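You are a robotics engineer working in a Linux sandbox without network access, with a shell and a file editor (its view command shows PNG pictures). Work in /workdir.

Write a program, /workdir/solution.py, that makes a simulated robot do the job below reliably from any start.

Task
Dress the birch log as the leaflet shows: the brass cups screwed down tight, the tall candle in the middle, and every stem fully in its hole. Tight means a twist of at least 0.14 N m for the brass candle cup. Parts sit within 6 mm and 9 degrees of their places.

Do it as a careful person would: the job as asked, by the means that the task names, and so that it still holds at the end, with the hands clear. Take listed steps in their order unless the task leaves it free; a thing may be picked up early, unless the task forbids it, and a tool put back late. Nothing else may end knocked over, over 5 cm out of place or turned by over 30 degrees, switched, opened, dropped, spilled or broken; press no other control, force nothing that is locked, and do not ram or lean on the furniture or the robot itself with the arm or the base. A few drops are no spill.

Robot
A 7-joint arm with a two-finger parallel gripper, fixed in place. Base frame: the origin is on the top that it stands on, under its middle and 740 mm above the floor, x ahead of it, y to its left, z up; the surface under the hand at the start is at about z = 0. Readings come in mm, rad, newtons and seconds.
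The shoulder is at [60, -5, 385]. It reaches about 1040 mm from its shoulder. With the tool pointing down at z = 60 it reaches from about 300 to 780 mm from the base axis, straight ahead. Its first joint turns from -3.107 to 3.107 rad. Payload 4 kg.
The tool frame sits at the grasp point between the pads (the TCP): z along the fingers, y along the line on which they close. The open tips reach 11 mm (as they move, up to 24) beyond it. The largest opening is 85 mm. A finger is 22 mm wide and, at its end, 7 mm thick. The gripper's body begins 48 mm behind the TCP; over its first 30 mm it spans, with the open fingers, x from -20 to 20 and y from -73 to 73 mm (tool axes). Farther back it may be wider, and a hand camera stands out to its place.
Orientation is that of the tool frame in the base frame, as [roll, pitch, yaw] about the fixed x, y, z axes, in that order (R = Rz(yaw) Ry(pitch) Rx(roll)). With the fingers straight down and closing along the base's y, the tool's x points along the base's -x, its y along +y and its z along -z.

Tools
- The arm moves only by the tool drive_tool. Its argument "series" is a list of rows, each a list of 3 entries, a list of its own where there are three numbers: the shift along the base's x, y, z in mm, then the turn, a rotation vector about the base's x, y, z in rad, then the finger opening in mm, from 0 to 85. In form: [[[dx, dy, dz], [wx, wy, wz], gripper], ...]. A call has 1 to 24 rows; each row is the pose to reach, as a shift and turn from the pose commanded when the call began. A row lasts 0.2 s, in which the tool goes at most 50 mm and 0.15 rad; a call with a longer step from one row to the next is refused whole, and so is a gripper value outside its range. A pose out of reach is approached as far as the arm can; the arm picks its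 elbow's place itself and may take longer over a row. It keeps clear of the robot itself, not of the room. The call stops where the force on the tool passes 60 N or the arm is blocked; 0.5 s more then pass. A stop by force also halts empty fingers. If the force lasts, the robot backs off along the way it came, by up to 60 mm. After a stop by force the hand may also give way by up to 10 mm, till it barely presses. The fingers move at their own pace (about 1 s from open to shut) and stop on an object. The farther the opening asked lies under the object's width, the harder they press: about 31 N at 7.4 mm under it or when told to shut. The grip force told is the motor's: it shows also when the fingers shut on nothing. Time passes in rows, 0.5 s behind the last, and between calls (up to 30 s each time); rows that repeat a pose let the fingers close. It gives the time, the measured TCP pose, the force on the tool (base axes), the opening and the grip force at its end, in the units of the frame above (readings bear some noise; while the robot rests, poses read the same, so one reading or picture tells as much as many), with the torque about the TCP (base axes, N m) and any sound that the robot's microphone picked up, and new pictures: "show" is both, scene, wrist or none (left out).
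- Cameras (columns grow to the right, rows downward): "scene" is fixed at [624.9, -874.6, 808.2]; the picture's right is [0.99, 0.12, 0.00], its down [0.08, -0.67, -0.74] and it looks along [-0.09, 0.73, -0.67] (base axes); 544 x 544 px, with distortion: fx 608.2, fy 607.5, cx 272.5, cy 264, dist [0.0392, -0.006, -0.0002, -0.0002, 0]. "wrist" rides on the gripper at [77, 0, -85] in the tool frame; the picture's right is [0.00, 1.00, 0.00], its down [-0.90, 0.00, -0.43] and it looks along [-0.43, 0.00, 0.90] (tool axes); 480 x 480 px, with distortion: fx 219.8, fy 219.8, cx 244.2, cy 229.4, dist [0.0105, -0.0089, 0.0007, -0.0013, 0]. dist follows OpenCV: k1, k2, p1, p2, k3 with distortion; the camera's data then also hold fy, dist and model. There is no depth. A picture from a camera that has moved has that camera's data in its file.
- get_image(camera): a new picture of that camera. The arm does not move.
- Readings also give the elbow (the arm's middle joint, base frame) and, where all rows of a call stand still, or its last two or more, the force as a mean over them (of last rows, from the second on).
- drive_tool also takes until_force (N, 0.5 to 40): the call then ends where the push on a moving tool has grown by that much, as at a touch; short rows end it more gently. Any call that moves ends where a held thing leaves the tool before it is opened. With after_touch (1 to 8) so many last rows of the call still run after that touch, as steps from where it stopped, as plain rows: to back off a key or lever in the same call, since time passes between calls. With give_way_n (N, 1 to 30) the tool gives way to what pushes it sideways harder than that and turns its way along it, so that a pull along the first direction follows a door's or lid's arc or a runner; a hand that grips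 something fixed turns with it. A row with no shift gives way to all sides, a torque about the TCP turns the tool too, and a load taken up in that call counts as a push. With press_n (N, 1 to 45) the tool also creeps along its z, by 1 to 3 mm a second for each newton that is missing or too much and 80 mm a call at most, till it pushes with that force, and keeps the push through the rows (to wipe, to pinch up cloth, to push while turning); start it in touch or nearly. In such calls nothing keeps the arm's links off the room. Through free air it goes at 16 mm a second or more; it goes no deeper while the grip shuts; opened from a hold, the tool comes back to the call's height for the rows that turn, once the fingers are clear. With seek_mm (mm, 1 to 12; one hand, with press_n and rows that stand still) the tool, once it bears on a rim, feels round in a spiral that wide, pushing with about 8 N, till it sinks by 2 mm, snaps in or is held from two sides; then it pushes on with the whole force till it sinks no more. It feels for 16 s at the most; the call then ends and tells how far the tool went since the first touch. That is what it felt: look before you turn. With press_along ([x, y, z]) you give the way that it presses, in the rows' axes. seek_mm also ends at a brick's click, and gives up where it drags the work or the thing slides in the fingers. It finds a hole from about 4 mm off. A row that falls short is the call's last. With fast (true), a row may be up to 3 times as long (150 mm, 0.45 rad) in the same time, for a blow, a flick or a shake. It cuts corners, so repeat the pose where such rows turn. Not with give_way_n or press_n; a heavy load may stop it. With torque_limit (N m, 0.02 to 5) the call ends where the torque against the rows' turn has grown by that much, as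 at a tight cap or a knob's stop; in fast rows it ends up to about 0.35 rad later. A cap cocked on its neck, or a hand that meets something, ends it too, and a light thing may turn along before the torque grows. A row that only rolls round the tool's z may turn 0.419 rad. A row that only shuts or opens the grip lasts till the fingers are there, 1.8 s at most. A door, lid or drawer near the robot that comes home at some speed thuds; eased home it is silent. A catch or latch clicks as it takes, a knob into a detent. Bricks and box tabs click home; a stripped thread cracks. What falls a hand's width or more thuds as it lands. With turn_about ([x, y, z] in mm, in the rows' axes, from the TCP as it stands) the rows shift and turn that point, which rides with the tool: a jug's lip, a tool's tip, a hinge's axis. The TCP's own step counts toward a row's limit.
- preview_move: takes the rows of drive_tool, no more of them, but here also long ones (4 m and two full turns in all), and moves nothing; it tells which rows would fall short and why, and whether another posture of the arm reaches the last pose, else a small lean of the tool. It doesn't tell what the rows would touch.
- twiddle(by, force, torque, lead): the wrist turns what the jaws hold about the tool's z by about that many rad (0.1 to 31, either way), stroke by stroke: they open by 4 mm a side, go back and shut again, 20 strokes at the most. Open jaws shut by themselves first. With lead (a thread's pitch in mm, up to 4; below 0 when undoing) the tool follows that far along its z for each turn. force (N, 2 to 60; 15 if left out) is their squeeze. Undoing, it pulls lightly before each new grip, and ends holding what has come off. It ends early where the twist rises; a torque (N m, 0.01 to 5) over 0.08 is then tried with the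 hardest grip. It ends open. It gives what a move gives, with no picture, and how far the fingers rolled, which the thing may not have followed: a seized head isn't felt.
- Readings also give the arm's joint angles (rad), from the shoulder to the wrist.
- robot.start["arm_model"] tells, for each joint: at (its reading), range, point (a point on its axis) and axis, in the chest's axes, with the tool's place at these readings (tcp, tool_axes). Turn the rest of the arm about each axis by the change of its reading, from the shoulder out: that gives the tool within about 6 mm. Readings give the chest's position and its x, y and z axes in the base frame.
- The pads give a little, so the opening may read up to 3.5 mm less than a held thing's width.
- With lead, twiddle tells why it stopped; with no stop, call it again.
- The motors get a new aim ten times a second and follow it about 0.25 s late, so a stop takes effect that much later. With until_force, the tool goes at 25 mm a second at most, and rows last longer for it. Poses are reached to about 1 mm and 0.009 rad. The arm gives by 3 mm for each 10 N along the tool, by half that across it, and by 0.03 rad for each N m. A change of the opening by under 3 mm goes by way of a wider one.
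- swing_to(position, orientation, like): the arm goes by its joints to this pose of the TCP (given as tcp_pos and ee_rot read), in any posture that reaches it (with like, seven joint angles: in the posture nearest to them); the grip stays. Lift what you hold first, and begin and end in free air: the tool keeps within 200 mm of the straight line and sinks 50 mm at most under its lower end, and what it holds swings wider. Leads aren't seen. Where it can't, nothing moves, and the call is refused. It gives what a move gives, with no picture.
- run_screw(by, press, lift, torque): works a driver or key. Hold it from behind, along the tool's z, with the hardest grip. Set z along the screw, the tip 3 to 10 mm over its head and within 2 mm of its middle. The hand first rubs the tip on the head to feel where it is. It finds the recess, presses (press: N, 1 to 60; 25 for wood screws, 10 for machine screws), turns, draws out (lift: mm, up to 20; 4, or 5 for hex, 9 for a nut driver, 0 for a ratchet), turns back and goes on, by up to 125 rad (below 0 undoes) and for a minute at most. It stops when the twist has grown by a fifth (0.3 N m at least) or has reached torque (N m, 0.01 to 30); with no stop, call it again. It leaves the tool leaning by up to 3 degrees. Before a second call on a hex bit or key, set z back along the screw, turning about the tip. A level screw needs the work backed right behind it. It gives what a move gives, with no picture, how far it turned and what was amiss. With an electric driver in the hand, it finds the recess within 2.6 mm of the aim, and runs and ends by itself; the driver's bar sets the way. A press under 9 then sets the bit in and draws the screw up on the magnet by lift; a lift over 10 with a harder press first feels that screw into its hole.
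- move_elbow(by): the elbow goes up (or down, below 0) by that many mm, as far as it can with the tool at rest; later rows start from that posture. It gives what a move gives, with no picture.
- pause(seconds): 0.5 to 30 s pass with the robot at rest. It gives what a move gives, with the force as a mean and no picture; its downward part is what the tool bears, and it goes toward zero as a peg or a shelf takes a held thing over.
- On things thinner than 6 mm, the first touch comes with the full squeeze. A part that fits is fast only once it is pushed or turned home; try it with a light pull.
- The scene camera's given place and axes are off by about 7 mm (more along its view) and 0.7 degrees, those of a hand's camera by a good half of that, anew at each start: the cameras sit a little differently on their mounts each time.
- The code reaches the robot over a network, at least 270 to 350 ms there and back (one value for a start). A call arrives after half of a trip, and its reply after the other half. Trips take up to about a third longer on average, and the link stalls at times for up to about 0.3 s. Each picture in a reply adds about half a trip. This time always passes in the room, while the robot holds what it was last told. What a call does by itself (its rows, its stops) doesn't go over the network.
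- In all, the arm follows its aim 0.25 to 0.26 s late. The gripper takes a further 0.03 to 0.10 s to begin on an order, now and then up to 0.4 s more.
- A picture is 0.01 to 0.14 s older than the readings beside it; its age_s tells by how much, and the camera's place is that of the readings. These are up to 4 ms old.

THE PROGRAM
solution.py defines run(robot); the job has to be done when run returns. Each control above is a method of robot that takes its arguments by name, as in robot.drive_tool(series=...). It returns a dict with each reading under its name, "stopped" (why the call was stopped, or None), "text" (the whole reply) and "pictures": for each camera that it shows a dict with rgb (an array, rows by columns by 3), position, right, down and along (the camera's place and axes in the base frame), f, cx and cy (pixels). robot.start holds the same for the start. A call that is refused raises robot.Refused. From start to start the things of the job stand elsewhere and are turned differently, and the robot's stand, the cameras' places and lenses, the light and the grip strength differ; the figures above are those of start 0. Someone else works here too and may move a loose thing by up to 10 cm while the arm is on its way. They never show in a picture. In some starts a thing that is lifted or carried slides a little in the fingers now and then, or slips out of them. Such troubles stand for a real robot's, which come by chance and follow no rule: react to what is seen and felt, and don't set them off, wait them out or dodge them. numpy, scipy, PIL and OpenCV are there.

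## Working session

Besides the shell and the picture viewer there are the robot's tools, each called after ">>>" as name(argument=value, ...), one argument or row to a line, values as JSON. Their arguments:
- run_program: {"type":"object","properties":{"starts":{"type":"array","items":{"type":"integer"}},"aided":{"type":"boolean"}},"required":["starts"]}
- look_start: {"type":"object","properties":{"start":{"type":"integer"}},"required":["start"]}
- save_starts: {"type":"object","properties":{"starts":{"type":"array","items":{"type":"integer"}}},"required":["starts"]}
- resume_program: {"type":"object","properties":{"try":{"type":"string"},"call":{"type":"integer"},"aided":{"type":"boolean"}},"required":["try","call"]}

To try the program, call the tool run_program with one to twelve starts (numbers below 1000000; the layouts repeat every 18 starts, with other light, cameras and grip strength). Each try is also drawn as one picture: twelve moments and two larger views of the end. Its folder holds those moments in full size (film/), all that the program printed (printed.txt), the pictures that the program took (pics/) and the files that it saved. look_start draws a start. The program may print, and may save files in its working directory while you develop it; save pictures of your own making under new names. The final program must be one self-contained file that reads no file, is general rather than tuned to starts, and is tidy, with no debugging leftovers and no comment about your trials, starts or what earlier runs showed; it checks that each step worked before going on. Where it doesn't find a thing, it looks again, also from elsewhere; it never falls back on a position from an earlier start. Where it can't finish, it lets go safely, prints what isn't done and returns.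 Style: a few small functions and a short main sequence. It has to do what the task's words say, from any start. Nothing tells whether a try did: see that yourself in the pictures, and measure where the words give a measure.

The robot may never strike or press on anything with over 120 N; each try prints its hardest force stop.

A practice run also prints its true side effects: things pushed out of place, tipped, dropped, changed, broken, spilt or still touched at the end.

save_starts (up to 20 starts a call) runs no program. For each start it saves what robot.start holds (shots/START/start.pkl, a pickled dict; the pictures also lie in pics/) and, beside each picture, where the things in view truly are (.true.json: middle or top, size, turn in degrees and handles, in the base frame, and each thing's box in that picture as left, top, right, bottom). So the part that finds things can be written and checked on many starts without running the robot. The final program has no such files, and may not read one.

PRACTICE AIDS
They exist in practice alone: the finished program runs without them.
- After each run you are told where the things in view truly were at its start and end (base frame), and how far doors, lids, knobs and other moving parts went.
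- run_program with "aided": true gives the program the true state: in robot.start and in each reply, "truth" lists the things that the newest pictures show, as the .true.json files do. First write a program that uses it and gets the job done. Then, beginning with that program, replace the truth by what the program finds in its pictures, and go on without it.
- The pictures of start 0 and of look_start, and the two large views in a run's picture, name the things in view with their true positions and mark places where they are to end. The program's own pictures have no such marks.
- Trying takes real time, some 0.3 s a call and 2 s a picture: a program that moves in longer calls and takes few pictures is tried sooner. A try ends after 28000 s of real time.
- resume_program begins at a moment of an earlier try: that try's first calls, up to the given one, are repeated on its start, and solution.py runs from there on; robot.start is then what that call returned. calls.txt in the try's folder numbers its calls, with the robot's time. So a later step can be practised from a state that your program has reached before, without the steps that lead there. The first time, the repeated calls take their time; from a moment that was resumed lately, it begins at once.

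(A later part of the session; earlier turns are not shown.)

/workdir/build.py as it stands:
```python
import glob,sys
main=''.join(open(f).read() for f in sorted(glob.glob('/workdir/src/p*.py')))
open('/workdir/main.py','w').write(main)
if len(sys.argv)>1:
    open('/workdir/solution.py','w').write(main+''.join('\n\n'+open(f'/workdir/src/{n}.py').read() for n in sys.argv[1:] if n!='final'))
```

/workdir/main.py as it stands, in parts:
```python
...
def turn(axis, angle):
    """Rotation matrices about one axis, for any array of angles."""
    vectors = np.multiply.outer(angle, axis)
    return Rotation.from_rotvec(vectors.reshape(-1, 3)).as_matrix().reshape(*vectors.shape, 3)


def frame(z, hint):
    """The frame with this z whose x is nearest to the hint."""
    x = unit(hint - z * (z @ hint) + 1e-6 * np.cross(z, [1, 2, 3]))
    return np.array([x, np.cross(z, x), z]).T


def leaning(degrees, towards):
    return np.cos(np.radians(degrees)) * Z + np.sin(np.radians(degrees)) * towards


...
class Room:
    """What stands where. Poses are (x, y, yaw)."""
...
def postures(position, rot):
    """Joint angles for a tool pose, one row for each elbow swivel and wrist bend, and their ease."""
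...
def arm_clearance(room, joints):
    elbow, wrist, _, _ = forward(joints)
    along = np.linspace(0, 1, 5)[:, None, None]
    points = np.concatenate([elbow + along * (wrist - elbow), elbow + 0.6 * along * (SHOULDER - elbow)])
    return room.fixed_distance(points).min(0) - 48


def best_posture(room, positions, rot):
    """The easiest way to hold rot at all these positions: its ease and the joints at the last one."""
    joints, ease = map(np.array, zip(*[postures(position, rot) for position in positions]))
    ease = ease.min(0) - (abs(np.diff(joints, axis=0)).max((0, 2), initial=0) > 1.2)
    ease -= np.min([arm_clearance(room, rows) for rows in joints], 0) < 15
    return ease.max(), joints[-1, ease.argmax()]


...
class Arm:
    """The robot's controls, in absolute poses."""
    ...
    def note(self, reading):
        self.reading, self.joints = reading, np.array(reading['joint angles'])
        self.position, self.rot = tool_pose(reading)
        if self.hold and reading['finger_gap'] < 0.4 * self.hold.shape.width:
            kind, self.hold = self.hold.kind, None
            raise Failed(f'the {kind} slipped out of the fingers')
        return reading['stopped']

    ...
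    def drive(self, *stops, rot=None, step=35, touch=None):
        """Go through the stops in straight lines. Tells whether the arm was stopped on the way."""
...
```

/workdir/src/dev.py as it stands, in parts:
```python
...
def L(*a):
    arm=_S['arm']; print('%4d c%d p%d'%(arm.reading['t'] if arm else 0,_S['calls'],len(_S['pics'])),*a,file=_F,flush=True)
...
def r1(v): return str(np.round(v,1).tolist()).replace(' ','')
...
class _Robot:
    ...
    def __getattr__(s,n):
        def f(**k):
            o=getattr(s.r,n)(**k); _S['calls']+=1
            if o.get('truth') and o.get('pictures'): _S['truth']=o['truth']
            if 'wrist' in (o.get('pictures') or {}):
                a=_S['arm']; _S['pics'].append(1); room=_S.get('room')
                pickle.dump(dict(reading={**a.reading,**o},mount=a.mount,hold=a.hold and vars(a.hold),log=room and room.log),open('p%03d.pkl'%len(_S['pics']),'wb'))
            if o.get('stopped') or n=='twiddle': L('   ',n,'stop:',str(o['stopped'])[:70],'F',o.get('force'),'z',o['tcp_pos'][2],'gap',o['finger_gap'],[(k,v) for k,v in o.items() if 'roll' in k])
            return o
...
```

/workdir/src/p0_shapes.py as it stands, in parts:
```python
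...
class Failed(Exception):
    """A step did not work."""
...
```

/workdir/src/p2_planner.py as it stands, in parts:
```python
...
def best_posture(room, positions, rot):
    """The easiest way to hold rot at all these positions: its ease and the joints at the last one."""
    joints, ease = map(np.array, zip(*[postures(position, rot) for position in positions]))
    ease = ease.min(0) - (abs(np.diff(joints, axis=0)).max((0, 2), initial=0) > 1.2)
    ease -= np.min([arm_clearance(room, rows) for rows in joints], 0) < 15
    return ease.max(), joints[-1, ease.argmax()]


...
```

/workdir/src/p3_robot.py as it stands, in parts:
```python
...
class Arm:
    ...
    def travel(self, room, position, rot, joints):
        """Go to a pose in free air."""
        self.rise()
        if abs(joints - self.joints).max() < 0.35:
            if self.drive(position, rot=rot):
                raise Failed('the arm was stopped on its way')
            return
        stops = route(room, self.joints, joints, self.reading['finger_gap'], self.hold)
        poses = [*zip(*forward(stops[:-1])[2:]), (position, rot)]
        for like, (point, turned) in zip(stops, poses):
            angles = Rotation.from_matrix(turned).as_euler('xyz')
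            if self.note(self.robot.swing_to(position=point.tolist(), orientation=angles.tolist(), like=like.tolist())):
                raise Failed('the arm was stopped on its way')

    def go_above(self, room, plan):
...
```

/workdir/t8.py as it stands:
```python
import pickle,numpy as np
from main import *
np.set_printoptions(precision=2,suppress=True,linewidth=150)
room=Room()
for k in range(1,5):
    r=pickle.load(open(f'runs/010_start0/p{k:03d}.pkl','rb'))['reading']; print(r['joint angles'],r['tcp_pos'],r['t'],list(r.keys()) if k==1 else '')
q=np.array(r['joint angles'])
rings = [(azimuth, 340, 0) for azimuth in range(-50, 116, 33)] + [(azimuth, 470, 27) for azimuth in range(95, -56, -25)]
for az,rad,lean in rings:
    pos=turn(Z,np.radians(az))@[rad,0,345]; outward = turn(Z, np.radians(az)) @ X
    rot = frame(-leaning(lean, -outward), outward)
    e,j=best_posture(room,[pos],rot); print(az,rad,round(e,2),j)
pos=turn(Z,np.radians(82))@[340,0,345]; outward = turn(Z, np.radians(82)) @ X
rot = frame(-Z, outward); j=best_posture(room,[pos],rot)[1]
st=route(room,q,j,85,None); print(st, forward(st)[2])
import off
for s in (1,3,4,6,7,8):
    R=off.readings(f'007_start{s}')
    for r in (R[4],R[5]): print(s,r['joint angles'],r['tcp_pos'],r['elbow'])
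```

View /workdir/runs/010_start1/film.png

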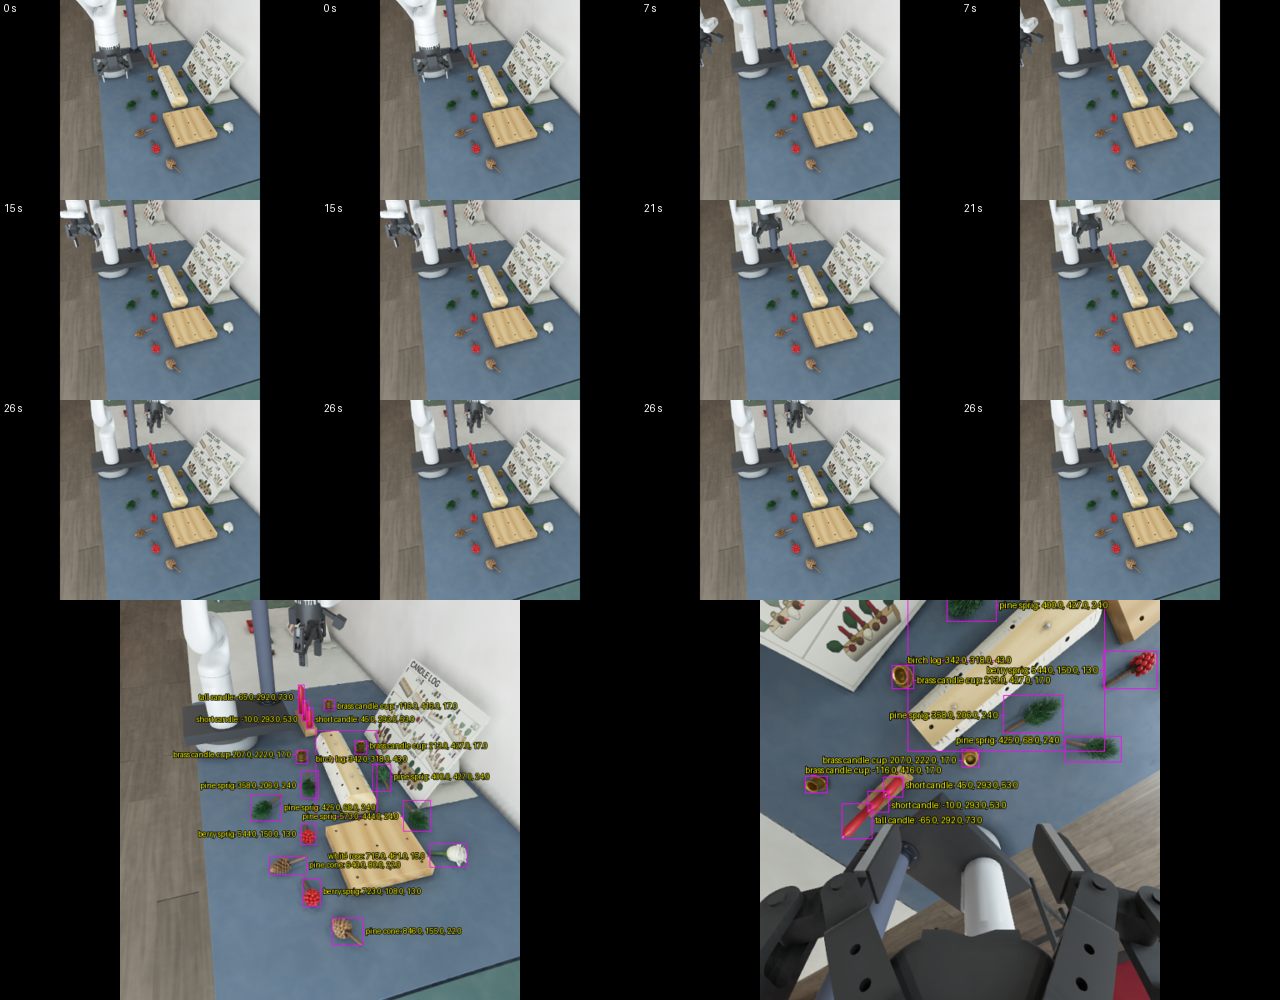

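```bash
cd /workdir && cat > src/ex2.py <<'E'
def run(robot):
    F=open('log.txt','w'); np.set_printoptions(precision=2,suppress=True,linewidth=150)
    arm,room=Arm(robot),Room()
    arm.drive(np.r_[arm.position[:2],350])
    def pose(az,rad,z,lean=0):
        o=turn(Z,np.radians(az))@X
        return turn(Z,np.radians(az))@[rad,0,z], frame(-leaning(lean,-o),o)
    def sw(p,R,q):
        try:
            arm.note(robot.swing_to(position=p.tolist(),orientation=Rotation.from_matrix(R).as_euler('xyz').tolist(),**({} if q is None else {'like':q.tolist()}))); return 'ok %s el %s t%.0f'%(arm.joints,arm.reading['elbow'],arm.reading['t'])
        except robot.Refused as e: return 'REF '+str(e)
    h=pose(49,340,345); hq=best_posture(room,[h[0]],h[1])[1]
    sw(*h,hq)
    for az,rad,z,lean in [(65,340,345,0),(74,340,345,0),(82,340,345,0),(82,340,230,0),(82,450,345,0),(100,340,345,0),(115,340,345,0),(95,470,345,27),(105,430,230,0)]:
        p,R=pose(az,rad,z,lean); J,E=postures(p,R)
        print('--',az,rad,z,lean,file=F)
        if az==82 and z==345 and rad==340:
            print(robot.preview_move(series=[[(p-arm.position).tolist(),Rotation.from_matrix(R@arm.rot.T).as_rotvec().tolist(),85]])['text'],file=F)
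        for k in (12,16,8,20,4,None):
            q=None if k is None else J[k]
            r=sw(p,R,q); print(k,q,None if k is None else arm_clearance(room,q[None]),r,file=F,flush=True)
            if r[0]=='o':
                print('  back',sw(*h,hq)[:3],file=F)
                break
E
python3 build.py ex2
```

```text
(no output)
```

>>> run_program(
  starts=[0],
)

```text
start 0: the program ran to its end; ended at 69 s after 30 calls; force stops 0; side effects: none; picture: runs/011_start0/film.png
truly, at the start (base frame, mm): birch log middle [411.0, 23.0, 43.0], turned -45.0 degrees; short candle middle [311.0, 278.0, 53.0], turned -27.0 degrees; tall candle middle [262.0, 303.0, 73.0], turned -27.0 degrees; short candle middle [360.0, 252.0, 53.0], turned -27.0 degrees; pine cone middle [389.0, -121.0, 22.0], turned -133.0 degrees; berry sprig middle [617.0, -411.0, 13.0], turned -66.0 degrees; pine cone middle [588.0, -46.0, 22.0], turned 168.0 degrees; white rose middle [785.0, -402.0, 15.0], turned -65.0 degrees; pine sprig middle [523.0, -332.0, 24.0], turned 110.0 degrees; berry sprig middle [563.0, 38.0, 13.0], turned -86.0 degrees; pine sprig middle [646.0, -48.0, 29.0], turned -167.0 degrees; pine sprig middle [265.0, -197.0, 24.0], turned -41.0 degrees; pine sprig middle [788.0, -148.0, 24.0], turned 61.0 degrees; brass candle cup middle [322.0, -73.0, 17.0], turned 141.0 degrees; brass candle cup middle [168.0, 257.0, 17.0], turned -88.0 degrees; brass candle cup middle [227.0, 377.0, 17.0], turned -111.0 degrees
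truly, at the end (base frame, mm): birch log middle [411.0, 23.0, 43.0], turned -45.0 degrees; short candle middle [311.0, 278.0, 53.0], turned -27.0 degrees; tall candle middle [262.0, 303.0, 73.0], turned -27.0 degrees; short candle middle [360.0, 252.0, 53.0], turned -27.0 degrees; pine cone middle [389.0, -121.0, 22.0], turned -133.0 degrees; berry sprig middle [617.0, -411.0, 13.0], turned -66.0 degrees; pine cone middle [588.0, -46.0, 22.0], turned 168.0 degrees; white rose middle [785.0, -402.0, 15.0], turned -65.0 degrees; pine sprig middle [523.0, -332.0, 24.0], turned 110.0 degrees; berry sprig middle [563.0, 38.0, 13.0], turned -86.0 degrees; pine sprig middle [646.0, -48.0, 29.0], turned -167.0 degrees; pine sprig middle [265.0, -197.0, 24.0], turned -41.0 degrees; pine sprig middle [788.0, -148.0, 24.0], turned 61.0 degrees; brass candle cup middle [322.0, -73.0, 17.0], turned 141.0 degrees; brass candle cup middle [168.0, 257.0, 17.0], turned -88.0 degrees; brass candle cup middle [227.0, 377.0, 17.0], turned -111.0 degrees
```

```bash
cd /workdir && cat runs/011_start0/log.txt
```

```text
-- 65 340 345 0
12 [ 1.31  0.1  -0.    1.96  0.    1.08 -0.17] [64.26] ok [ 1.22  0.11 -0.09  1.96  0.01  1.08 -0.18] el [80.4, 41.5, 805.4] t12
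  back ok 
-- 74 340 345 0
12 [ 1.47  0.12 -0.    1.94  0.    1.08 -0.18] [45.97] ok [ 1.4   0.13 -0.07  1.93  0.01  1.09 -0.18] el [74.9, 54.3, 801.7] t16
  back ok 
-- 82 340 345 0
every row is in reach
12 [ 1.61  0.14 -0.    1.92  0.    1.08 -0.18] [21.5] REF it found no way there; nothing moved
16 [ 0.65  0.29 -1.19  1.92  0.3   1.13 -0.53] [58.03] ok [ 0.7   0.33 -1.15  1.89  0.32  1.14 -0.54] el [162.8, 78.8, 785.8] t23
  back ok 
-- 82 340 230 0
12 [ 1.61  0.33 -0.    2.12  0.    0.69 -0.18] [19.6] REF it found no way there; nothing moved
16 [ 0.99  0.44 -0.82  2.12  0.46  0.77 -0.67] [49.22] ok [ 1.02  0.46 -0.78  2.1   0.46  0.77 -0.66] el [163.3, 150.6, 763.8] t30
  back ok 
-- 82 450 345 0
12 [ 1.56  0.38 -0.    1.59  0.    1.17 -0.13] [26.57] REF it found no way there; nothing moved
16 [ 1.08  0.46 -0.73  1.59  0.32  1.22 -0.43] [47.95] ok [ 1.1   0.47 -0.7   1.57  0.32  1.22 -0.43] el [151.7, 165.9, 761.2] t36
  back ok 
-- 100 340 345 0
12 [ 1.91  0.18 -0.    1.87  0.    1.09 -0.17] [-35.27] REF it found no way there; nothing moved
16 [ 1.07  0.31 -1.08  1.87  0.3   1.14 -0.51] [12.96] ok [ 1.11  0.34 -1.03  1.85  0.32  1.14 -0.51] el [126.9, 112.1, 783.4] t42
  back ok 
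-- 115 340 345 0
12 [ 2.15  0.21 -0.    1.83  0.    1.1  -0.15] [-68.48] REF it found no way there; nothing moved
16 [ 1.38  0.33 -1.01  1.83  0.31  1.15 -0.49] [-32.1] REF it found no way there; nothing moved
8 [ 2.93  0.33  1.01  1.83 -0.31  1.15  0.19] [-42.02] REF it found no way there; nothing moved
20 [ 1.2   0.55 -1.44  1.83  0.57  1.28 -0.79] [12.02] ok [ 1.26  0.55 -1.35  1.8   0.56  1.26 -0.75] el [135.5, 199.5, 749.0] t51
  back ok 
-- 95 470 345 27
12 [ 1.83  0.19 -0.    1.98  0.16  0.51 -0.3 ] [-20.85] REF it found no way there; nothing moved
16 [ 1.    0.33 -1.07  1.98  0.74  0.66 -0.83] [29.32] ok [ 1.05  0.35 -1.    1.95  0.74  0.65 -0.83] el [137.6, 113.5, 781.7] t60
  back ok 
-- 105 430 230 0
12 [ 1.96  0.53 -0.    1.76  0.    0.85 -0.13] [-46.08] REF it found no way there; nothing moved
16 [ 1.56  0.6  -0.61  1.76  0.42  0.91 -0.51] [27.11] ok [ 1.57  0.62 -0.59  1.75  0.43  0.91 -0.51] el [67.9, 237.4, 728.9] t66
  back ok 
```

```bash
cd /workdir && python3 - <<'E'
import re
def sub(f,a,b):
    s=open(f).read(); assert s.count(a)==1,(f,a,s.count(a)); open(f,'w').write(s.replace(a,b))
sub('src/p2_planner.py',"""    ease -= np.min([arm_clearance(room, rows) for rows in joints], 0) < 15
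""","""    clear = np.min([arm_clearance(room, rows) for rows in joints], 0)
    ease -= 0.005 * np.maximum(45 - clear, 0) + (clear < 10)
""")
sub('src/p3_robot.py',"""            if self.note(self.robot.swing_to(position=point.tolist(), orientation=angles.tolist(), like=like.tolist())):
                raise Failed('the arm was stopped on its way')
""","""            try:
                stop = self.note(self.robot.swing_to(position=point.tolist(), orientation=angles.tolist(), like=like.tolist()))
            except self.robot.Refused:
                stop = self.drive(point, rot=turned)
            if stop:
                raise Failed('the arm was stopped on its way')
""")
sub('src/dev.py',"""            o=getattr(s.r,n)(**k); _S['calls']+=1
""","""            try: o=getattr(s.r,n)(**k); _S['calls']+=1
            except s.Refused as e: L('   REFUSED',n,e,str(k)[:200] if n!='swing_to' else r1(k['position'])+str(np.round(k['like'],2))); raise
""")
E
cat > ed.py <<'E'
def sub(f,a,b):
    f={'0':'src/p0_shapes.py','1':'src/p1_vision.py','2':'src/p2_planner.py','3':'src/p3_robot.py','d':'src/dev.py'}.get(f,f)
    s=open(f).read(); assert s.count(a)==1,(f,a,s.count(a)); open(f,'w').write(s.replace(a,b))
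E
python3 build.py dev; python3 t8.py | sed -n 5,17p
```

```text
-50 340 0.4 [-1.02  0.07 -0.    2.    0.    1.07  0.15]
-17 340 0.4 [-0.36  0.02 -0.    2.05  0.    1.07  0.06]
16 340 0.4 [ 0.34  0.02 -0.    2.06  0.    1.07 -0.06]
49 340 0.4 [ 1.    0.07 -0.    2.    0.    1.07 -0.15]
82 340 0.36 [ 0.93  0.19 -0.8   1.92  0.15  1.1  -0.36]
115 340 0.17 [ 1.19  0.67 -1.58  1.83  0.68  1.38 -0.92]
95 470 0.28 [ 0.87  0.44 -1.3   1.98  0.93  0.78 -1.  ]
70 470 0.39 [ 1.4   0.14 -0.    2.05  0.17  0.5  -0.31]
45 470 0.39 [ 0.93  0.08 -0.    2.11  0.14  0.49 -0.26]
20 470 0.37 [ 0.42  0.05 -0.    2.15  0.07  0.48 -0.13]
-5 470 0.37 [-0.11  0.04 -0.    2.16 -0.02  0.47  0.03]
-30 470 0.39 [-0.63  0.06 -0.    2.14 -0.11  0.48  0.19]
-55 470 0.39 [-1.13  0.1  -0.    2.09 -0.16  0.49  0.29]
```

>>> run_program(
  starts=[0,1,2,5],
  aided=true,
)

```text
start 0: the program ran to its end; ended at 2190 s after 920 calls; force stops 2, the hardest at 63 N; side effects: log cone broken; picture: runs/012_start0/film.png
truly, at the start (base frame, mm): birch log middle [411.0, 23.0, 43.0], turned -45.0 degrees; short candle middle [311.0, 278.0, 53.0], turned -27.0 degrees; tall candle middle [262.0, 303.0, 73.0], turned -27.0 degrees; short candle middle [360.0, 252.0, 53.0], turned -27.0 degrees; pine cone middle [389.0, -121.0, 22.0], turned -133.0 degrees; berry sprig middle [617.0, -411.0, 13.0], turned -66.0 degrees; pine cone middle [588.0, -46.0, 22.0], turned 168.0 degrees; white rose middle [785.0, -402.0, 15.0], turned -65.0 degrees; pine sprig middle [523.0, -332.0, 24.0], turned 110.0 degrees; berry sprig middle [563.0, 38.0, 13.0], turned -86.0 degrees; pine sprig middle [646.0, -48.0, 29.0], turned -167.0 degrees; pine sprig middle [265.0, -197.0, 24.0],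 turned -41.0 degrees; pine sprig middle [788.0, -148.0, 24.0], turned 61.0 degrees; brass candle cup middle [322.0, -73.0, 17.0], turned 141.0 degrees; brass candle cup middle [168.0, 257.0, 17.0], turned -88.0 degrees; brass candle cup middle [227.0, 377.0, 17.0], turned -111.0 degrees
truly, at the end (base frame, mm): birch log middle [411.0, 22.0, 43.0], turned -45.0 degrees; short candle middle [311.0, 278.0, 53.0], turned -27.0 degrees; tall candle middle [262.0, 303.0, 73.0], turned -27.0 degrees; short candle middle [360.0, 252.0, 53.0], turned -27.0 degrees; pine cone middle [387.0, -123.0, 22.0], turned -133.0 degrees; berry sprig middle [617.0, -411.0, 13.0], turned -66.0 degrees; pine cone middle [-11124.0, -2964.0, -60753.0], turned 168.0 degrees; white rose middle [379.0, -10.0, 80.0], turned 169.0 degrees; pine sprig middle [293.0, 138.0, 101.0], turned -120.0 degrees; berry sprig middle [563.0, 38.0, 13.0], turned -86.0 degrees; pine sprig middle [413.0, 96.0, 97.0], turned 168.0 degrees; pine sprig middle [528.0, -93.0, 101.0], turned 60.0 degrees; pine sprig middle [484.0, 26.0, 97.0], turned 99.0 degrees; brass candle cup middle [473.0, -39.0, 93.0], turned -153.0 degrees; brass candle cup middle [348.0, 84.0, 93.0], turned 112.0 degrees; brass candle cup middle [406.0, -64.0, 17.0], turned 50.0 degrees
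130 the cup slipped out of the fingers
830 the pine does not go into its hole
1017 the pine does not go into its hole
1395 the arm was stopped on its way
1540 the log is not where it was
1785 the arm was stopped on its way
1951 the rose does not go into its hole
2186 the arm was stopped on its way
)) @ [radius, 0, 345], azimuth + shift, lean)
             ~~~~~~~~~^^^^^^^^^^^^^^^^^^^^^^^^^^^^^^^^^^^^^^^^^^^^^^^^^^^^^^^^^^^^^^^^^^^^^^^^^^^^^^^^^^^^^^^^^^^
  File "solution.py", line 925, in view_from
    arm.travel(room, position, rot, best_posture(room, [position], rot)[1])
    ~~~~~~~~~~^^^^^^^^^^^^^^^^^^^^^^^^^^^^^^^^^^^^^^^^^^^^^^^^^^^^^^^^^^^^^
  File "solution.py", line 913, in travel
    raise Failed('the arm was stopped on its way')
<run_path>.Failed: the arm was stopped on its way

start 1: the program ran to its end; ended at 3032 s after 1179 calls; force stops 0; side effects: log pine on the floor; log cone broken; log cone broken; log candle is still touched; picture: runs/012_start1/film.png
truly, at the start (base frame, mm): birch log middle [342.0, 318.0, 43.0], turned -3.0 degrees; short candle middle [-10.0, 293.0, 53.0], turned 1.0 degrees; tall candle middle [-65.0, 292.0, 73.0], turned 1.0 degrees; short candle middle [45.0, 293.0, 53.0], turned 1.0 degrees; pine cone middle [640.0, 80.0, 22.0], turned 0.0 degrees; berry sprig middle [544.0, 150.0, 13.0], turned 88.0 degrees; pine cone middle [846.0, 155.0, 22.0], turned -65.0 degrees; white rose middle [715.0, 461.0, 15.0], turned -30.0 degrees; pine sprig middle [425.0, 68.0, 24.0], turned 38.0 degrees; berry sprig middle [723.0, 108.0, 13.0], turned 97.0 degrees; pine sprig middle [358.0, 206.0, 24.0], turned 79.0 degrees; pine sprig middle [573.0, 444.0, 24.0], turned 91.0 degrees; pine sprig middle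 [400.0, 427.0, 24.0], turned -96.0 degrees; brass candle cup middle [207.0, 222.0, 17.0], turned -22.0 degrees; brass candle cup middle [-116.0, 416.0, 17.0], turned -65.0 degrees; brass candle cup middle [213.0, 427.0, 17.0], turned -25.0 degrees
truly, at the end (base frame, mm): birch log middle [342.0, 318.0, 43.0], turned -3.0 degrees; short candle middle [-10.0, 292.0, 53.0], turned 2.0 degrees; tall candle middle [327.0, 319.0, 223.0], turned 128.0 degrees; short candle middle [45.0, 293.0, 53.0], turned 1.0 degrees; pine cone middle [-3707.0, -10041.0, -60753.0], turned 0.0 degrees; berry sprig middle [230.0, 278.0, 80.0], turned -1.0 degrees; pine cone middle [-5744.0, -10013.0, -60753.0], turned -65.0 degrees; white rose middle [340.0, 273.0, 79.0], turned 179.0 degrees; pine sprig middle [178.0, 327.0, 102.0], turned -107.0 degrees; berry sprig middle [450.0, 267.0, 80.0], turned -5.0 degrees; pine sprig middle [395.0, 370.0, 97.0], turned -164.0 degrees; pine sprig middle [507.0, 309.0, 101.0], turned 54.0 degrees; brass candle cup middle [430.0, 313.0, 93.0], turned 16.0 degrees; brass candle cup middle [255.0, 322.0, 93.0], turned -22.0 degrees; brass candle cup middle [342.0, 318.0, 93.0], turned 113.0 degrees; candle log leaflet middle [325.0, 574.0, 133.0], turned 0.0 degrees
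123 the cup is not where it was
826 the pine does not go into its hole
1076 the pine does not go into its hole
1258 there is no free way for the arm
1351 there is no good way to grip the pine
1484 there is no free way for the arm
1782 the rose does not go into its hole
2011 the cone does not lie well in the fingers
2150 the fingers met something on the way to the cone
2272 the cone does not lie well in the fingers
2431 the cone does not lie well in the fingers
2551 there is no good way to grip the cone
2675 the fingers did not get the cone
3029 the tall candle does not go into its hole
ine 1271, in run
    try: _run(_Robot(robot))
         ~~~~^^^^^^^^^^^^^^^
  File "solution.py", line 1200, in run
    recover(arm, room, attempt)
    ~~~~~~~^^^^^^^^^^^^^^^^^^^^
  File "solution.py", line 1184, in recover
    set_down(arm, room)
    ~~~~~~~~^^^^^^^^^^^
  File "solution.py", line 1239, in g
    r=f(*a,**k)
  File "solution.py", line 1063, in set_down
    raise Failed(f'there is no room to put the {spot.kind} down')
<run_path>.Failed: there is no room to put the tall candle down

start 2: the program ran to its end; ended at 1570 s after 589 calls; force stops 0; side effects: log pine is still touched; picture: runs/012_start2/film.png
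truly, at the start (base frame, mm): birch log middle [372.0, 81.0, 43.0], turned -39.0 degrees; short candle middle [222.0, 316.0, 53.0], turned -57.0 degrees; tall candle middle [192.0, 362.0, 73.0], turned -57.0 degrees; short candle middle [252.0, 270.0, 53.0], turned -57.0 degrees; pine cone middle [305.0, -36.0, 22.0], turned 50.0 degrees; berry sprig middle [548.0, -237.0, 51.0], turned -45.0 degrees; pine cone middle [424.0, -170.0, 22.0], turned -14.0 degrees; white rose middle [551.0, -127.0, 51.0], turned -45.0 degrees; pine sprig middle [361.0, -128.0, 24.0], turned 126.0 degrees; berry sprig middle [762.0, -283.0, 13.0], turned -32.0 degrees; pine sprig middle [628.0, -21.0, 24.0], turned 112.0 degrees; pine sprig middle [779.0, 17.0, 24.0], turned 55.0 degrees; pine sprig middle [466.0, -371.0, 24.0], turned 161.0 degrees; brass candle cup middle [150.0, 190.0, 17.0], turned 47.0 degrees; brass candle cup middle [309.0, 414.0, 17.0], turned 16.0 degrees; sprig holder middle [605.0, -180.0, 16.0], turned -45.0 degrees
truly, at the end (base frame, mm): birch log middle [372.0, 81.0, 43.0], turned -39.0 degrees; short candle middle [222.0, 316.0, 53.0], turned -57.0 degrees; short candle middle [252.0, 270.0, 53.0], turned -57.0 degrees; pine cone middle [305.0, -36.0, 22.0], turned 50.0 degrees; berry sprig middle [548.0, -237.0, 51.0], turned -45.0 degrees; pine cone middle [424.0, -170.0, 22.0], turned -14.0 degrees; white rose middle [551.0, -127.0, 51.0], turned -45.0 degrees; pine sprig middle [366.0, 155.0, 97.0], turned 154.0 degrees; berry sprig middle [762.0, -283.0, 13.0], turned -32.0 degrees; pine sprig middle [501.0, -21.0, 101.0], turned 33.0 degrees; pine sprig middle [799.0, -12.0, 222.0], turned 55.0 degrees; pine sprig middle [243.0, 184.0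, 101.0], turned -115.0 degrees; brass candle cup middle [441.0, 27.0, 93.0], turned 31.0 degrees; brass candle cup middle [303.0, 136.0, 93.0], turned -132.0 degrees; brass candle cup middle [372.0, 81.0, 93.0], turned -118.0 degrees; sprig holder middle [605.0, -180.0, 16.0], turned -45.0 degrees
755 the pine does not go into its hole
972 the pine does not go into its hole
1350 the pine does not go into its hole
1567 there is no free way for the arm
64, in set_down
    arm.go_above(room, plan)
    ~~~~~~~~~~~~^^^^^^^^^^^^
  File "solution.py", line 916, in go_above
    self.travel(room, plan.top, plan.rot, plan.joints)
    ~~~~~~~~~~~^^^^^^^^^^^^^^^^^^^^^^^^^^^^^^^^^^^^^^^
  File "solution.py", line 904, in travel
    stops = route(room, self.joints, joints, self.reading['finger_gap'], self.hold)
  File "solution.py", line 698, in route
    raise Failed('there is no free way for the arm')
<run_path>.Failed: there is no free way for the arm

start 5: the program ran to its end; ended at 2851 s after 1094 calls; force stops 0; side effects: log cone broken; log cone broken; log candle is still touched; picture: runs/012_start5/film.png
truly, at the start (base frame, mm): birch log middle [371.0, 58.0, 43.0], turned -48.0 degrees; short candle middle [219.0, 295.0, 53.0], turned -34.0 degrees; tall candle middle [173.0, 326.0, 73.0], turned -34.0 degrees; short candle middle [265.0, 265.0, 53.0], turned -34.0 degrees; pine cone middle [698.0, -352.0, 22.0], turned -145.0 degrees; berry sprig middle [227.0, -102.0, 14.0], turned -148.0 degrees; pine cone middle [621.0, -10.0, 22.0], turned 116.0 degrees; white rose middle [551.0, -127.0, 51.0], turned -45.0 degrees; pine sprig middle [604.0, -181.0, 70.0], turned -45.0 degrees; berry sprig middle [856.0, -93.0, 13.0], turned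 -152.0 degrees; pine sprig middle [515.0, 80.0, 24.0], turned -140.0 degrees; pine sprig middle [673.0, -61.0, 30.0], turned 166.0 degrees; pine sprig middle [400.0, -300.0, 24.0], turned -169.0 degrees; brass candle cup middle [359.0, 411.0, 17.0], turned -94.0 degrees; brass candle cup middle [126.0, 378.0, 17.0], turned 80.0 degrees; brass candle cup middle [227.0, 434.0, 17.0], turned 63.0 degrees
truly, at the end (base frame, mm): birch log middle [371.0, 58.0, 43.0], turned -48.0 degrees; short candle middle [219.0, 295.0, 53.0], turned -34.0 degrees; tall candle middle [371.0, 58.0, 222.0], turned 124.0 degrees; short candle middle [265.0, 265.0, 53.0], turned -34.0 degrees; pine cone middle [-9786.0, -4351.0, -60753.0], turned -144.0 degrees; berry sprig middle [411.0, -54.0, 80.0], turned -80.0 degrees; pine cone middle [-11133.0, -2953.0, -60754.0], turned 117.0 degrees; white rose middle [337.0, 28.0, 79.0], turned -1.0 degrees; pine sprig middle [261.0, 180.0, 101.0], turned 28.0 degrees; berry sprig middle [263.0, 109.0, 80.0], turned -45.0 degrees; pine sprig middle [378.0, 132.0, 97.0], turned 146.0 degrees; pine sprig middle [680.0, -63.0, 29.0], turned 158.0 degrees; pine sprig middle [445.0, 57.0, 97.0], turned 130.0 degrees; brass candle cup middle [430.0, -7.0, 93.0], turned 119.0 degrees; brass candle cup middle [312.0, 123.0, 93.0], turned 65.0 degrees; brass candle cup middle [371.0, 58.0, 93.0], turned 142.0 degrees
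744 the pine does not go into its hole
946 the pine does not go into its hole
1146 the pine does not go into its hole
1402 the pine does not go into its hole
1696 the fingers did not get the cone
1846 the cone is not where it was
1965 the fingers did not get the cone
2075 the cone is not where it was
2219 the fingers did not get the cone
2340 the fingers did not get the cone
2606 the berry does not go into its hole
2849 the tall candle does not go into its hole
ine 1271, in run
    try: _run(_Robot(robot))
         ~~~~^^^^^^^^^^^^^^^
  File "solution.py", line 1200, in run
    recover(arm, room, attempt)
    ~~~~~~~^^^^^^^^^^^^^^^^^^^^
  File "solution.py", line 1184, in recover
    set_down(arm, room)
    ~~~~~~~~^^^^^^^^^^^
  File "solution.py", line 1239, in g
    r=f(*a,**k)
  File "solution.py", line 1063, in set_down
    raise Failed(f'there is no room to put the {spot.kind} down')
<run_path>.Failed: there is no room to put the tall candle down
```

```bash
cd /workdir; head -120 runs/012_start0/log.txt | cut -c1-170
```

```text
  51 c30 p13 survey be0.90 ta0.85 sh0.80 be0.80 sh0.71 cu1.04 cu1.01 cu1.01 pi0.84 pi0.80 pi0.68 pi0.63 co0.86 co0.78 ro0.80 n=15
 100 c39 p16 calibrate [0.8,2.7,8.9,-0.1,-0.1,0.2] log [-0.0,-0.1] 0.4
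 100 c39 p16 choose_grip cup [226.4,376.5,25.0] 6.3 mid[0.0,0.0,13.7] ang0 skew-0 gap54.0 lean0 
 110 c45 p18 look_closely 0.94 e[-0.7,-0.8,0.0] tilt0+0 yaw+0
 110 c45 p18 choose_grip cup [226.3,376.2,25.0] 6.3 mid[0.0,0.0,13.7] ang0 skew-0 gap54.0 lean0 
 117 c50 p19 aligned target e[-0.4,-0.9,-0.0] tilt0+0 yaw+0
 128 c56 p19     drive_tool stop: stopped in row 5: the held thing left the tool; the commanded pose is  F [-0.4, 0.1, -0.1] z 231.3 gap 0.0 []
 130 c56 p19 !!! FAILED the cup slipped out of the fingers
 182 c86 p32 locate_log [-0.1,-0.0] 0.4
 182 c86 p32 survey be0.89 ta0.85 be0.82 sh0.78 sh0.71 cu1.01 cu1.00 cu0.83 pi0.84 pi0.83 pi0.68 pi0.65 co0.85 co0.79 ro0.81 n=15
 182 c86 p32 choose_grip cup [175.1,400.7,25.0] 6.5 mid[0.0,0.0,13.7] ang0 skew-0 gap54.0 lean0 
 223 c92 p34 look_closely 0.53 e[-3.7,-3.2,-1.0] tilt102-102 yaw-80
 223 c92 p34 choose_grip cup [173.3,395.8,25.0] 6.3 mid[0.0,0.0,13.7] ang0 skew-0 gap54.0 lean0 
 230 c97 p35 aligned target e[-4.0,-3.8,-1.0] tilt102-102 yaw-6
 243 c103 p35 take gap 34.2 mid[-1.1,0.0,13.5] ang-0 skew0
 248 c106 p36 locate_log [-0.3,0.1] 0.4
 248 c106 p36 measure_hold 0.34 mid[-2.4,0.2,13.2] ang-1 skew-2 e[-6.6,1.0,1.3] tilt89-87 yaw-5
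 255 c109 p37 locate_log [0.0,-0.2] 0.5
 255 c109 p37 measure_hold 0.50 mid[-2.8,0.4,13.0] ang-1 skew-2 e[-6.7,1.0,1.7] tilt88-87 yaw-14
 255 c109 p37 bring_to score 6.6 gap 42 lean 2 yz -0.03
 259 c112 p37     drive_tool stop: stopped in row 11: the force on the tool changed by as much as was ask F [0.2, 0.0, 0.8] z 118.3 gap 34.2 []
 262 c112 p37 advance depth 4.7 True F[0.1,0.1,-0.8] T[-0.0, -0.01, -0.03]
 262 c113 p37     twiddle stop: the grip shut on nothing F [-0.6, 0.0, 0.3] z 116.0 gap 0.0 [('fingers rolled', 4.538)]
 291 c116 p38 seated cup seat0 fit out -0.0 like 0.00 TRUE up/side/out [-5.0,-86.8,-76.0] tilt 0 ======
 291 c116 p38 choose_grip cup [167.7,256.2,25.0] -2.0 mid[0.0,0.0,12.7] ang30 skew-0 gap54.0 lean29 MOVE
 299 c121 p40 look_closely 0.95 e[-0.6,-1.5,0.0] tilt0+0 yaw+0
 299 c121 p40 choose_grip cup [167.4,255.5,25.0] -2.0 mid[0.0,0.0,12.7] ang30 skew-0 gap54.0 lean29 MOVE
 306 c126 p41 aligned target e[-0.4,-1.6,0.0] tilt0+0 yaw+0
 318 c131 p41 take gap 37.3 mid[-0.8,0.0,12.7] ang30 skew0
 324 c134 p41     drive_tool stop: stopped in row 15: the force on the tool changed by as much as was ask F [-1.0, -1.3, 0.1] z 35.6 gap 37.3 []
 332 c136 p41 set_down [139.0,481.3,25.0]
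 332 c136 p41 choose_grip cup [139.0,481.3,25.0] 6.5 mid[0.0,0.0,13.7] ang0 skew-0 gap54.0 lean0 
 339 c141 p43 look_closely 0.96 e[-0.2,-0.3,0.0] tilt0+0 yaw+0
 339 c141 p43 choose_grip cup [139.8,480.7,25.0] 6.5 mid[0.0,0.0,13.7] ang0 skew-0 gap54.0 lean0 
 346 c146 p44 aligned target e[-0.1,-0.3,-0.0] tilt0+0 yaw+0
 358 c152 p44 take gap 28.8 mid[0.6,0.0,13.9] ang0 skew0
 363 c155 p45 locate_log [-0.1,0.1] 0.4
 363 c155 p45 measure_hold 0.82 mid[0.1,-0.4,13.5] ang0 skew1 e[-0.4,-0.7,-0.3] tilt0+1 yaw+0
 368 c158 p46 locate_log [0.3,-0.3] 0.4
 368 c158 p46 measure_hold 0.82 mid[0.4,-0.0,13.8] ang1 skew0 e[-0.4,0.3,0.4] tilt1-0 yaw+0
 368 c158 p46 bring_to score 5.0 gap 42 lean 1 yz 0.02
 371 c160 p46     drive_tool stop: stopped in row 10: the force on the tool changed by as much as was ask F [-1.2, 1.3, 0.2] z 117.8 gap 28.8 []
 374 c160 p46 advance depth 6.0 True F[-0.9,-1.6,-0.2] T[0.0, -0.09, -0.02]
 374 c161 p46     twiddle stop: None F [0.4, -0.6, -0.3] z 117.1 gap 43.8 [('fingers rolled', 7.994)]
 409 c162 p46     twiddle stop: None F [0.0, 0.3, 0.3] z 116.1 gap 43.8 [('fingers rolled', 7.994)]
 444 c163 p46     twiddle stop: the twist at the wrist rose to the torque asked for F [-0.5, 0.3, -0.8] z 115.8 gap 43.8 [('fingers rolled', 2.531)]
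 473 c166 p47 seated cup seat1 fit out 1.5 like 0.87 TRUE up/side/out [-0.6,-0.5,-0.0] tilt 0 ======
 473 c166 p47 choose_grip cup [321.7,-73.3,25.0] -2.0 mid[0.0,0.0,12.7] ang30 skew-0 gap54.0 lean30 MOVE
 485 c172 p49 look_closely 0.89 e[-0.6,0.5,0.0] tilt0+0 yaw+0
 485 c172 p49 choose_grip cup [321.4,-72.5,25.0] -2.0 mid[0.0,0.0,12.7] ang30 skew-0 gap54.0 lean30 MOVE
 493 c177 p50 aligned target e[-0.9,0.6,0.0] tilt0+0 yaw+0
 504 c182 p50 take gap 37.6 mid[-0.3,0.0,11.5] ang30 skew0
 512 c186 p50     drive_tool stop: stopped in row 15: the force on the tool changed by as much as was ask F [1.1, -1.3, 0.4] z 34.8 gap 37.6 []
 519 c188 p50 set_down [139.5,479.8,25.0]
 519 c188 p50 choose_grip cup [139.5,479.8,25.0] 6.5 mid[0.0,0.0,13.7] ang0 skew-0 gap54.0 lean0 
 526 c193 p52 look_closely 0.96 e[0.3,-0.1,0.0] tilt0+0 yaw+0
 526 c193 p52 choose_grip cup [140.3,478.9,25.0] 6.5 mid[0.0,0.0,13.7] ang0 skew-0 gap54.0 lean0 
 533 c198 p53 aligned target e[0.3,0.1,0.0] tilt0+0 yaw+0
 545 c204 p53 take gap 28.8 mid[-1.0,0.0,13.7] ang0 skew0
 551 c207 p54 locate_log [0.3,-0.2] 0.4
 551 c207 p54 measure_hold 0.82 mid[-0.6,-0.2,14.0] ang1 skew2 e[-1.0,0.4,0.7] tilt0+1 yaw+0
 555 c209 p55 locate_log [0.4,-0.4] 0.4
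 555 c209 p55 measure_hold 0.81 mid[-0.9,0.1,13.9] ang0 skew1 e[-1.1,0.2,-0.2] tilt1-1 yaw+0
 555 c209 p55 bring_to score 6.7 gap 42 lean 2 yz 0.03
 560 c213 p55     drive_tool stop: stopped in row 8: the force on the tool changed by as much as was aske F [-0.7, -0.3, -0.5] z 122.2 gap 28.8 []
 562 c213 p55 advance depth 1.7 True F[-0.7,0.3,0.5] T[-0.01, -0.0, 0.01]
 562 c214 p55     twiddle stop: None F [0.7, 0.0, -0.1] z 121.0 gap 43.8 [('fingers rolled', 7.994)]
 596 c215 p55     twiddle stop: None F [0.0, -0.1, -0.6] z 119.7 gap 43.8 [('fingers rolled', 7.994)]
 631 c216 p55     twiddle stop: the twist at the wrist rose to the torque asked for F [0.0, 0.7, -0.1] z 119.3 gap 43.8 [('fingers rolled', 6.126)]
 675 c219 p56 seated cup seat2 fit out 0.9 like 0.87 TRUE up/side/out [-0.0,0.2,0.0] tilt 0 ======
 675 c219 p56 choose_grip pine [539.6,-325.5,24.0] 5.3 mid[0.0,0.0,10.3] ang70 skew-0 gap73.0 lean19 
 686 c226 p58 look_closely 0.77 e[-0.4,-0.8,-2.0] tilt89-5 yaw+1
 686 c226 p58 choose_grip pine [539.8,-326.2,23.9] 5.6 mid[0.0,0.0,10.3] ang60 skew-0 gap73.0 lean24 
 695 c231 p59 aligned target e[-0.5,-0.5,-1.2] tilt89-3 yaw+0
 706 c237 p59 take gap 46.4 mid[-0.1,-0.0,11.1] ang60 skew-0
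 714 c241 p60 locate_log [0.1,-0.2] 0.5
 714 c241 p60 measure_hold 0.73 mid[1.7,0.2,11.3] ang60 skew1 e[1.3,-0.1,2.4] tilt43-3 yaw-14
 718 c243 p61 locate_log [0.7,-0.2] 0.5
 718 c243 p61 measure_hold 0.78 mid[2.4,-0.0,11.5] ang59 skew0 e[2.4,-0.1,2.3] tilt43-4 yaw-16
 718 c243 p61 bring_to score 5.9 gap 61 lean 25 yz 0.23
 721 c246 p61     drive_tool stop: stopped in row 12: the force on the tool changed by as much as was ask F [0.5, 0.3, -0.1] z 144.0 gap 46.4 []
 724 c246 p61 advance depth 5.7 True F[0.3,-0.5,-0.1] T[-0.01, 0.01, 0.03]
 724 c247 p62 locate_log [-0.0,-1.6] -0.1
 724 c247 p62 measure_hold 0.76 mid[2.0,-1.0,11.1] ang62 skew-1 e[2.5,-1.0,0.5] tilt44-1 yaw-16
 732 c252 p62     drive_tool stop: stopped in row 15: the force on the tool changed by as much as was ask F [-1.2, 1.0, 0.4] z 124.6 gap 46.4 []
 736 c252 p62 advance depth 29.3 True F[-1.6,-0.2,0.2] T[0.01, -0.1, 0.02]
 740 c255 p63 seated pine seat3 fit out -0.9 like 0.53 TRUE up/side/out [-1.2,-0.5,1.2] tilt 41 ======
 740 c255 p63 choose_grip pine [253.7,-210.4,23.9] 5.0 mid[0.0,0.0,10.3] ang50 skew-0 gap73.0 lean34 
 757 c263 p65 look_closely 0.87 e[0.6,0.5,-1.8] tilt89-4 yaw+1
 757 c263 p65 choose_grip pine [253.8,-210.6,23.9] 5.0 mid[0.0,0.0,10.3] ang50 skew-0 gap73.0 lean34 
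 765 c268 p66 aligned target e[0.7,0.9,-1.1] tilt89-2 yaw-0
 776 c274 p66 take gap 46.2 mid[0.5,0.0,10.5] ang50 skew0
 781 c275 p66    REFUSED swing_to it found no way there; nothing moved [560.1,-426.0,327.9][-0.6   0.51  0.02  1.75  0.95  0.23  1.51]
 783 c276 p66    REFUSED swing_to it found no way there; nothing moved [558.9,-127.1,290.0][-0.19  0.5  -0.    1.61  0.12  0.9   2.48]
 787 c278 p67 locate_log [0.5,-0.7] 0.3
 787 c278 p67 measure_hold 0.87 mid[1.2,0.3,11.1] ang50 skew-0 e[1.0,0.6,2.3] tilt43-2 yaw-0
 790 c280 p68 locate_log [0.3,-0.7] 0.4
 790 c280 p68 measure_hold 0.84 mid[2.5,-0.3,12.4] ang49 skew-0 e[2.2,-0.4,3.4] tilt42-3 yaw-1
 790 c280 p68 bring_to score 6.0 gap 61 lean 10 yz -0.00
 795 c284 p68     drive_tool stop: stopped in row 14: the force on the tool changed by as much as was ask F [0.0, -1.0, -1.3] z 143.3 gap 45.9 []
 798 c284 p68 advance depth 7.1 True F[-0.5,-0.7,1.4] T[0.06, -0.06, -0.02]
 800 c286 p69 locate_log [0.7,-0.4] 0.4
 800 c286 p69 measure_hold 0.87 mid[2.5,-0.6,12.7] ang49 skew-1 e[2.2,0.3,4.4] tilt43-4 yaw-2
 802 c288 p69     drive_tool stop: stopped in row 13: the force on the tool changed by as much as was ask F [-0.8, 0.8, 0.7] z 144.0 gap 46.4 []
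 805 c288 p69 advance depth 7.5 True F[1.0,0.0,-0.9] T[0.01, 0.09, -0.03]
 807 c290 p70 locate_log [0.5,-0.6] 0.4
 807 c290 p70 measure_hold 0.86 mid[2.6,-0.6,12.5] ang49 skew-1 e[2.0,0.1,4.6] tilt44-4 yaw-0
 809 c292 p70     drive_tool stop: stopped in row 14: the force on the tool changed by as much as was ask F [0.1, -0.5, -0.3] z 143.9 gap 46.4 []
 812 c292 p70 advance depth 7.7 True F[-0.4,-0.3,0.4] T[-0.04, 0.03, 0.02]
 814 c294 p71 locate_log [0.6,-0.4] 0.3
 814 c294 p71 measure_hold 0.85 mid[2.9,-0.7,12.8] ang49 skew-1 e[2.6,-0.1,3.9] tilt44-4 yaw-1
 816 c296 p71     drive_tool stop: stopped in row 14: the force on the tool changed by as much as was ask F [0.9, 0.7, 0.3] z 144.2 gap 46.4 []
 819 c296 p71 advance depth 7.6 True F[-0.2,1.1,-0.3] T[-0.05, 0.05, 0.03]
 821 c298 p72 locate_log [0.5,-0.5] 0.4
 821 c298 p72 measure_hold 0.85 mid[2.7,-0.7,12.7] ang49 skew-1 e[2.2,-0.3,4.3] tilt44-4 yaw-0
 824 c301 p72     drive_tool stop: stopped in row 15: the force on the tool changed by as much as was ask F [0.3, 0.5, 0.7] z 143.9 gap 46.4 []
 828 c301 p72 advance depth 8.1 True F[0.0,0.6,-0.7] T[-0.02, 0.06, -0.03]
 830 c303 p73 locate_log [0.6,-0.5] 0.3
 830 c303 p73 measure_hold 0.87 mid[2.7,-0.4,12.8] ang49 skew-1 e[2.1,-0.4,4.6] tilt44-4 yaw-0
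 830 c303 p73 !!! FAILED the pine does not go into its hole
```

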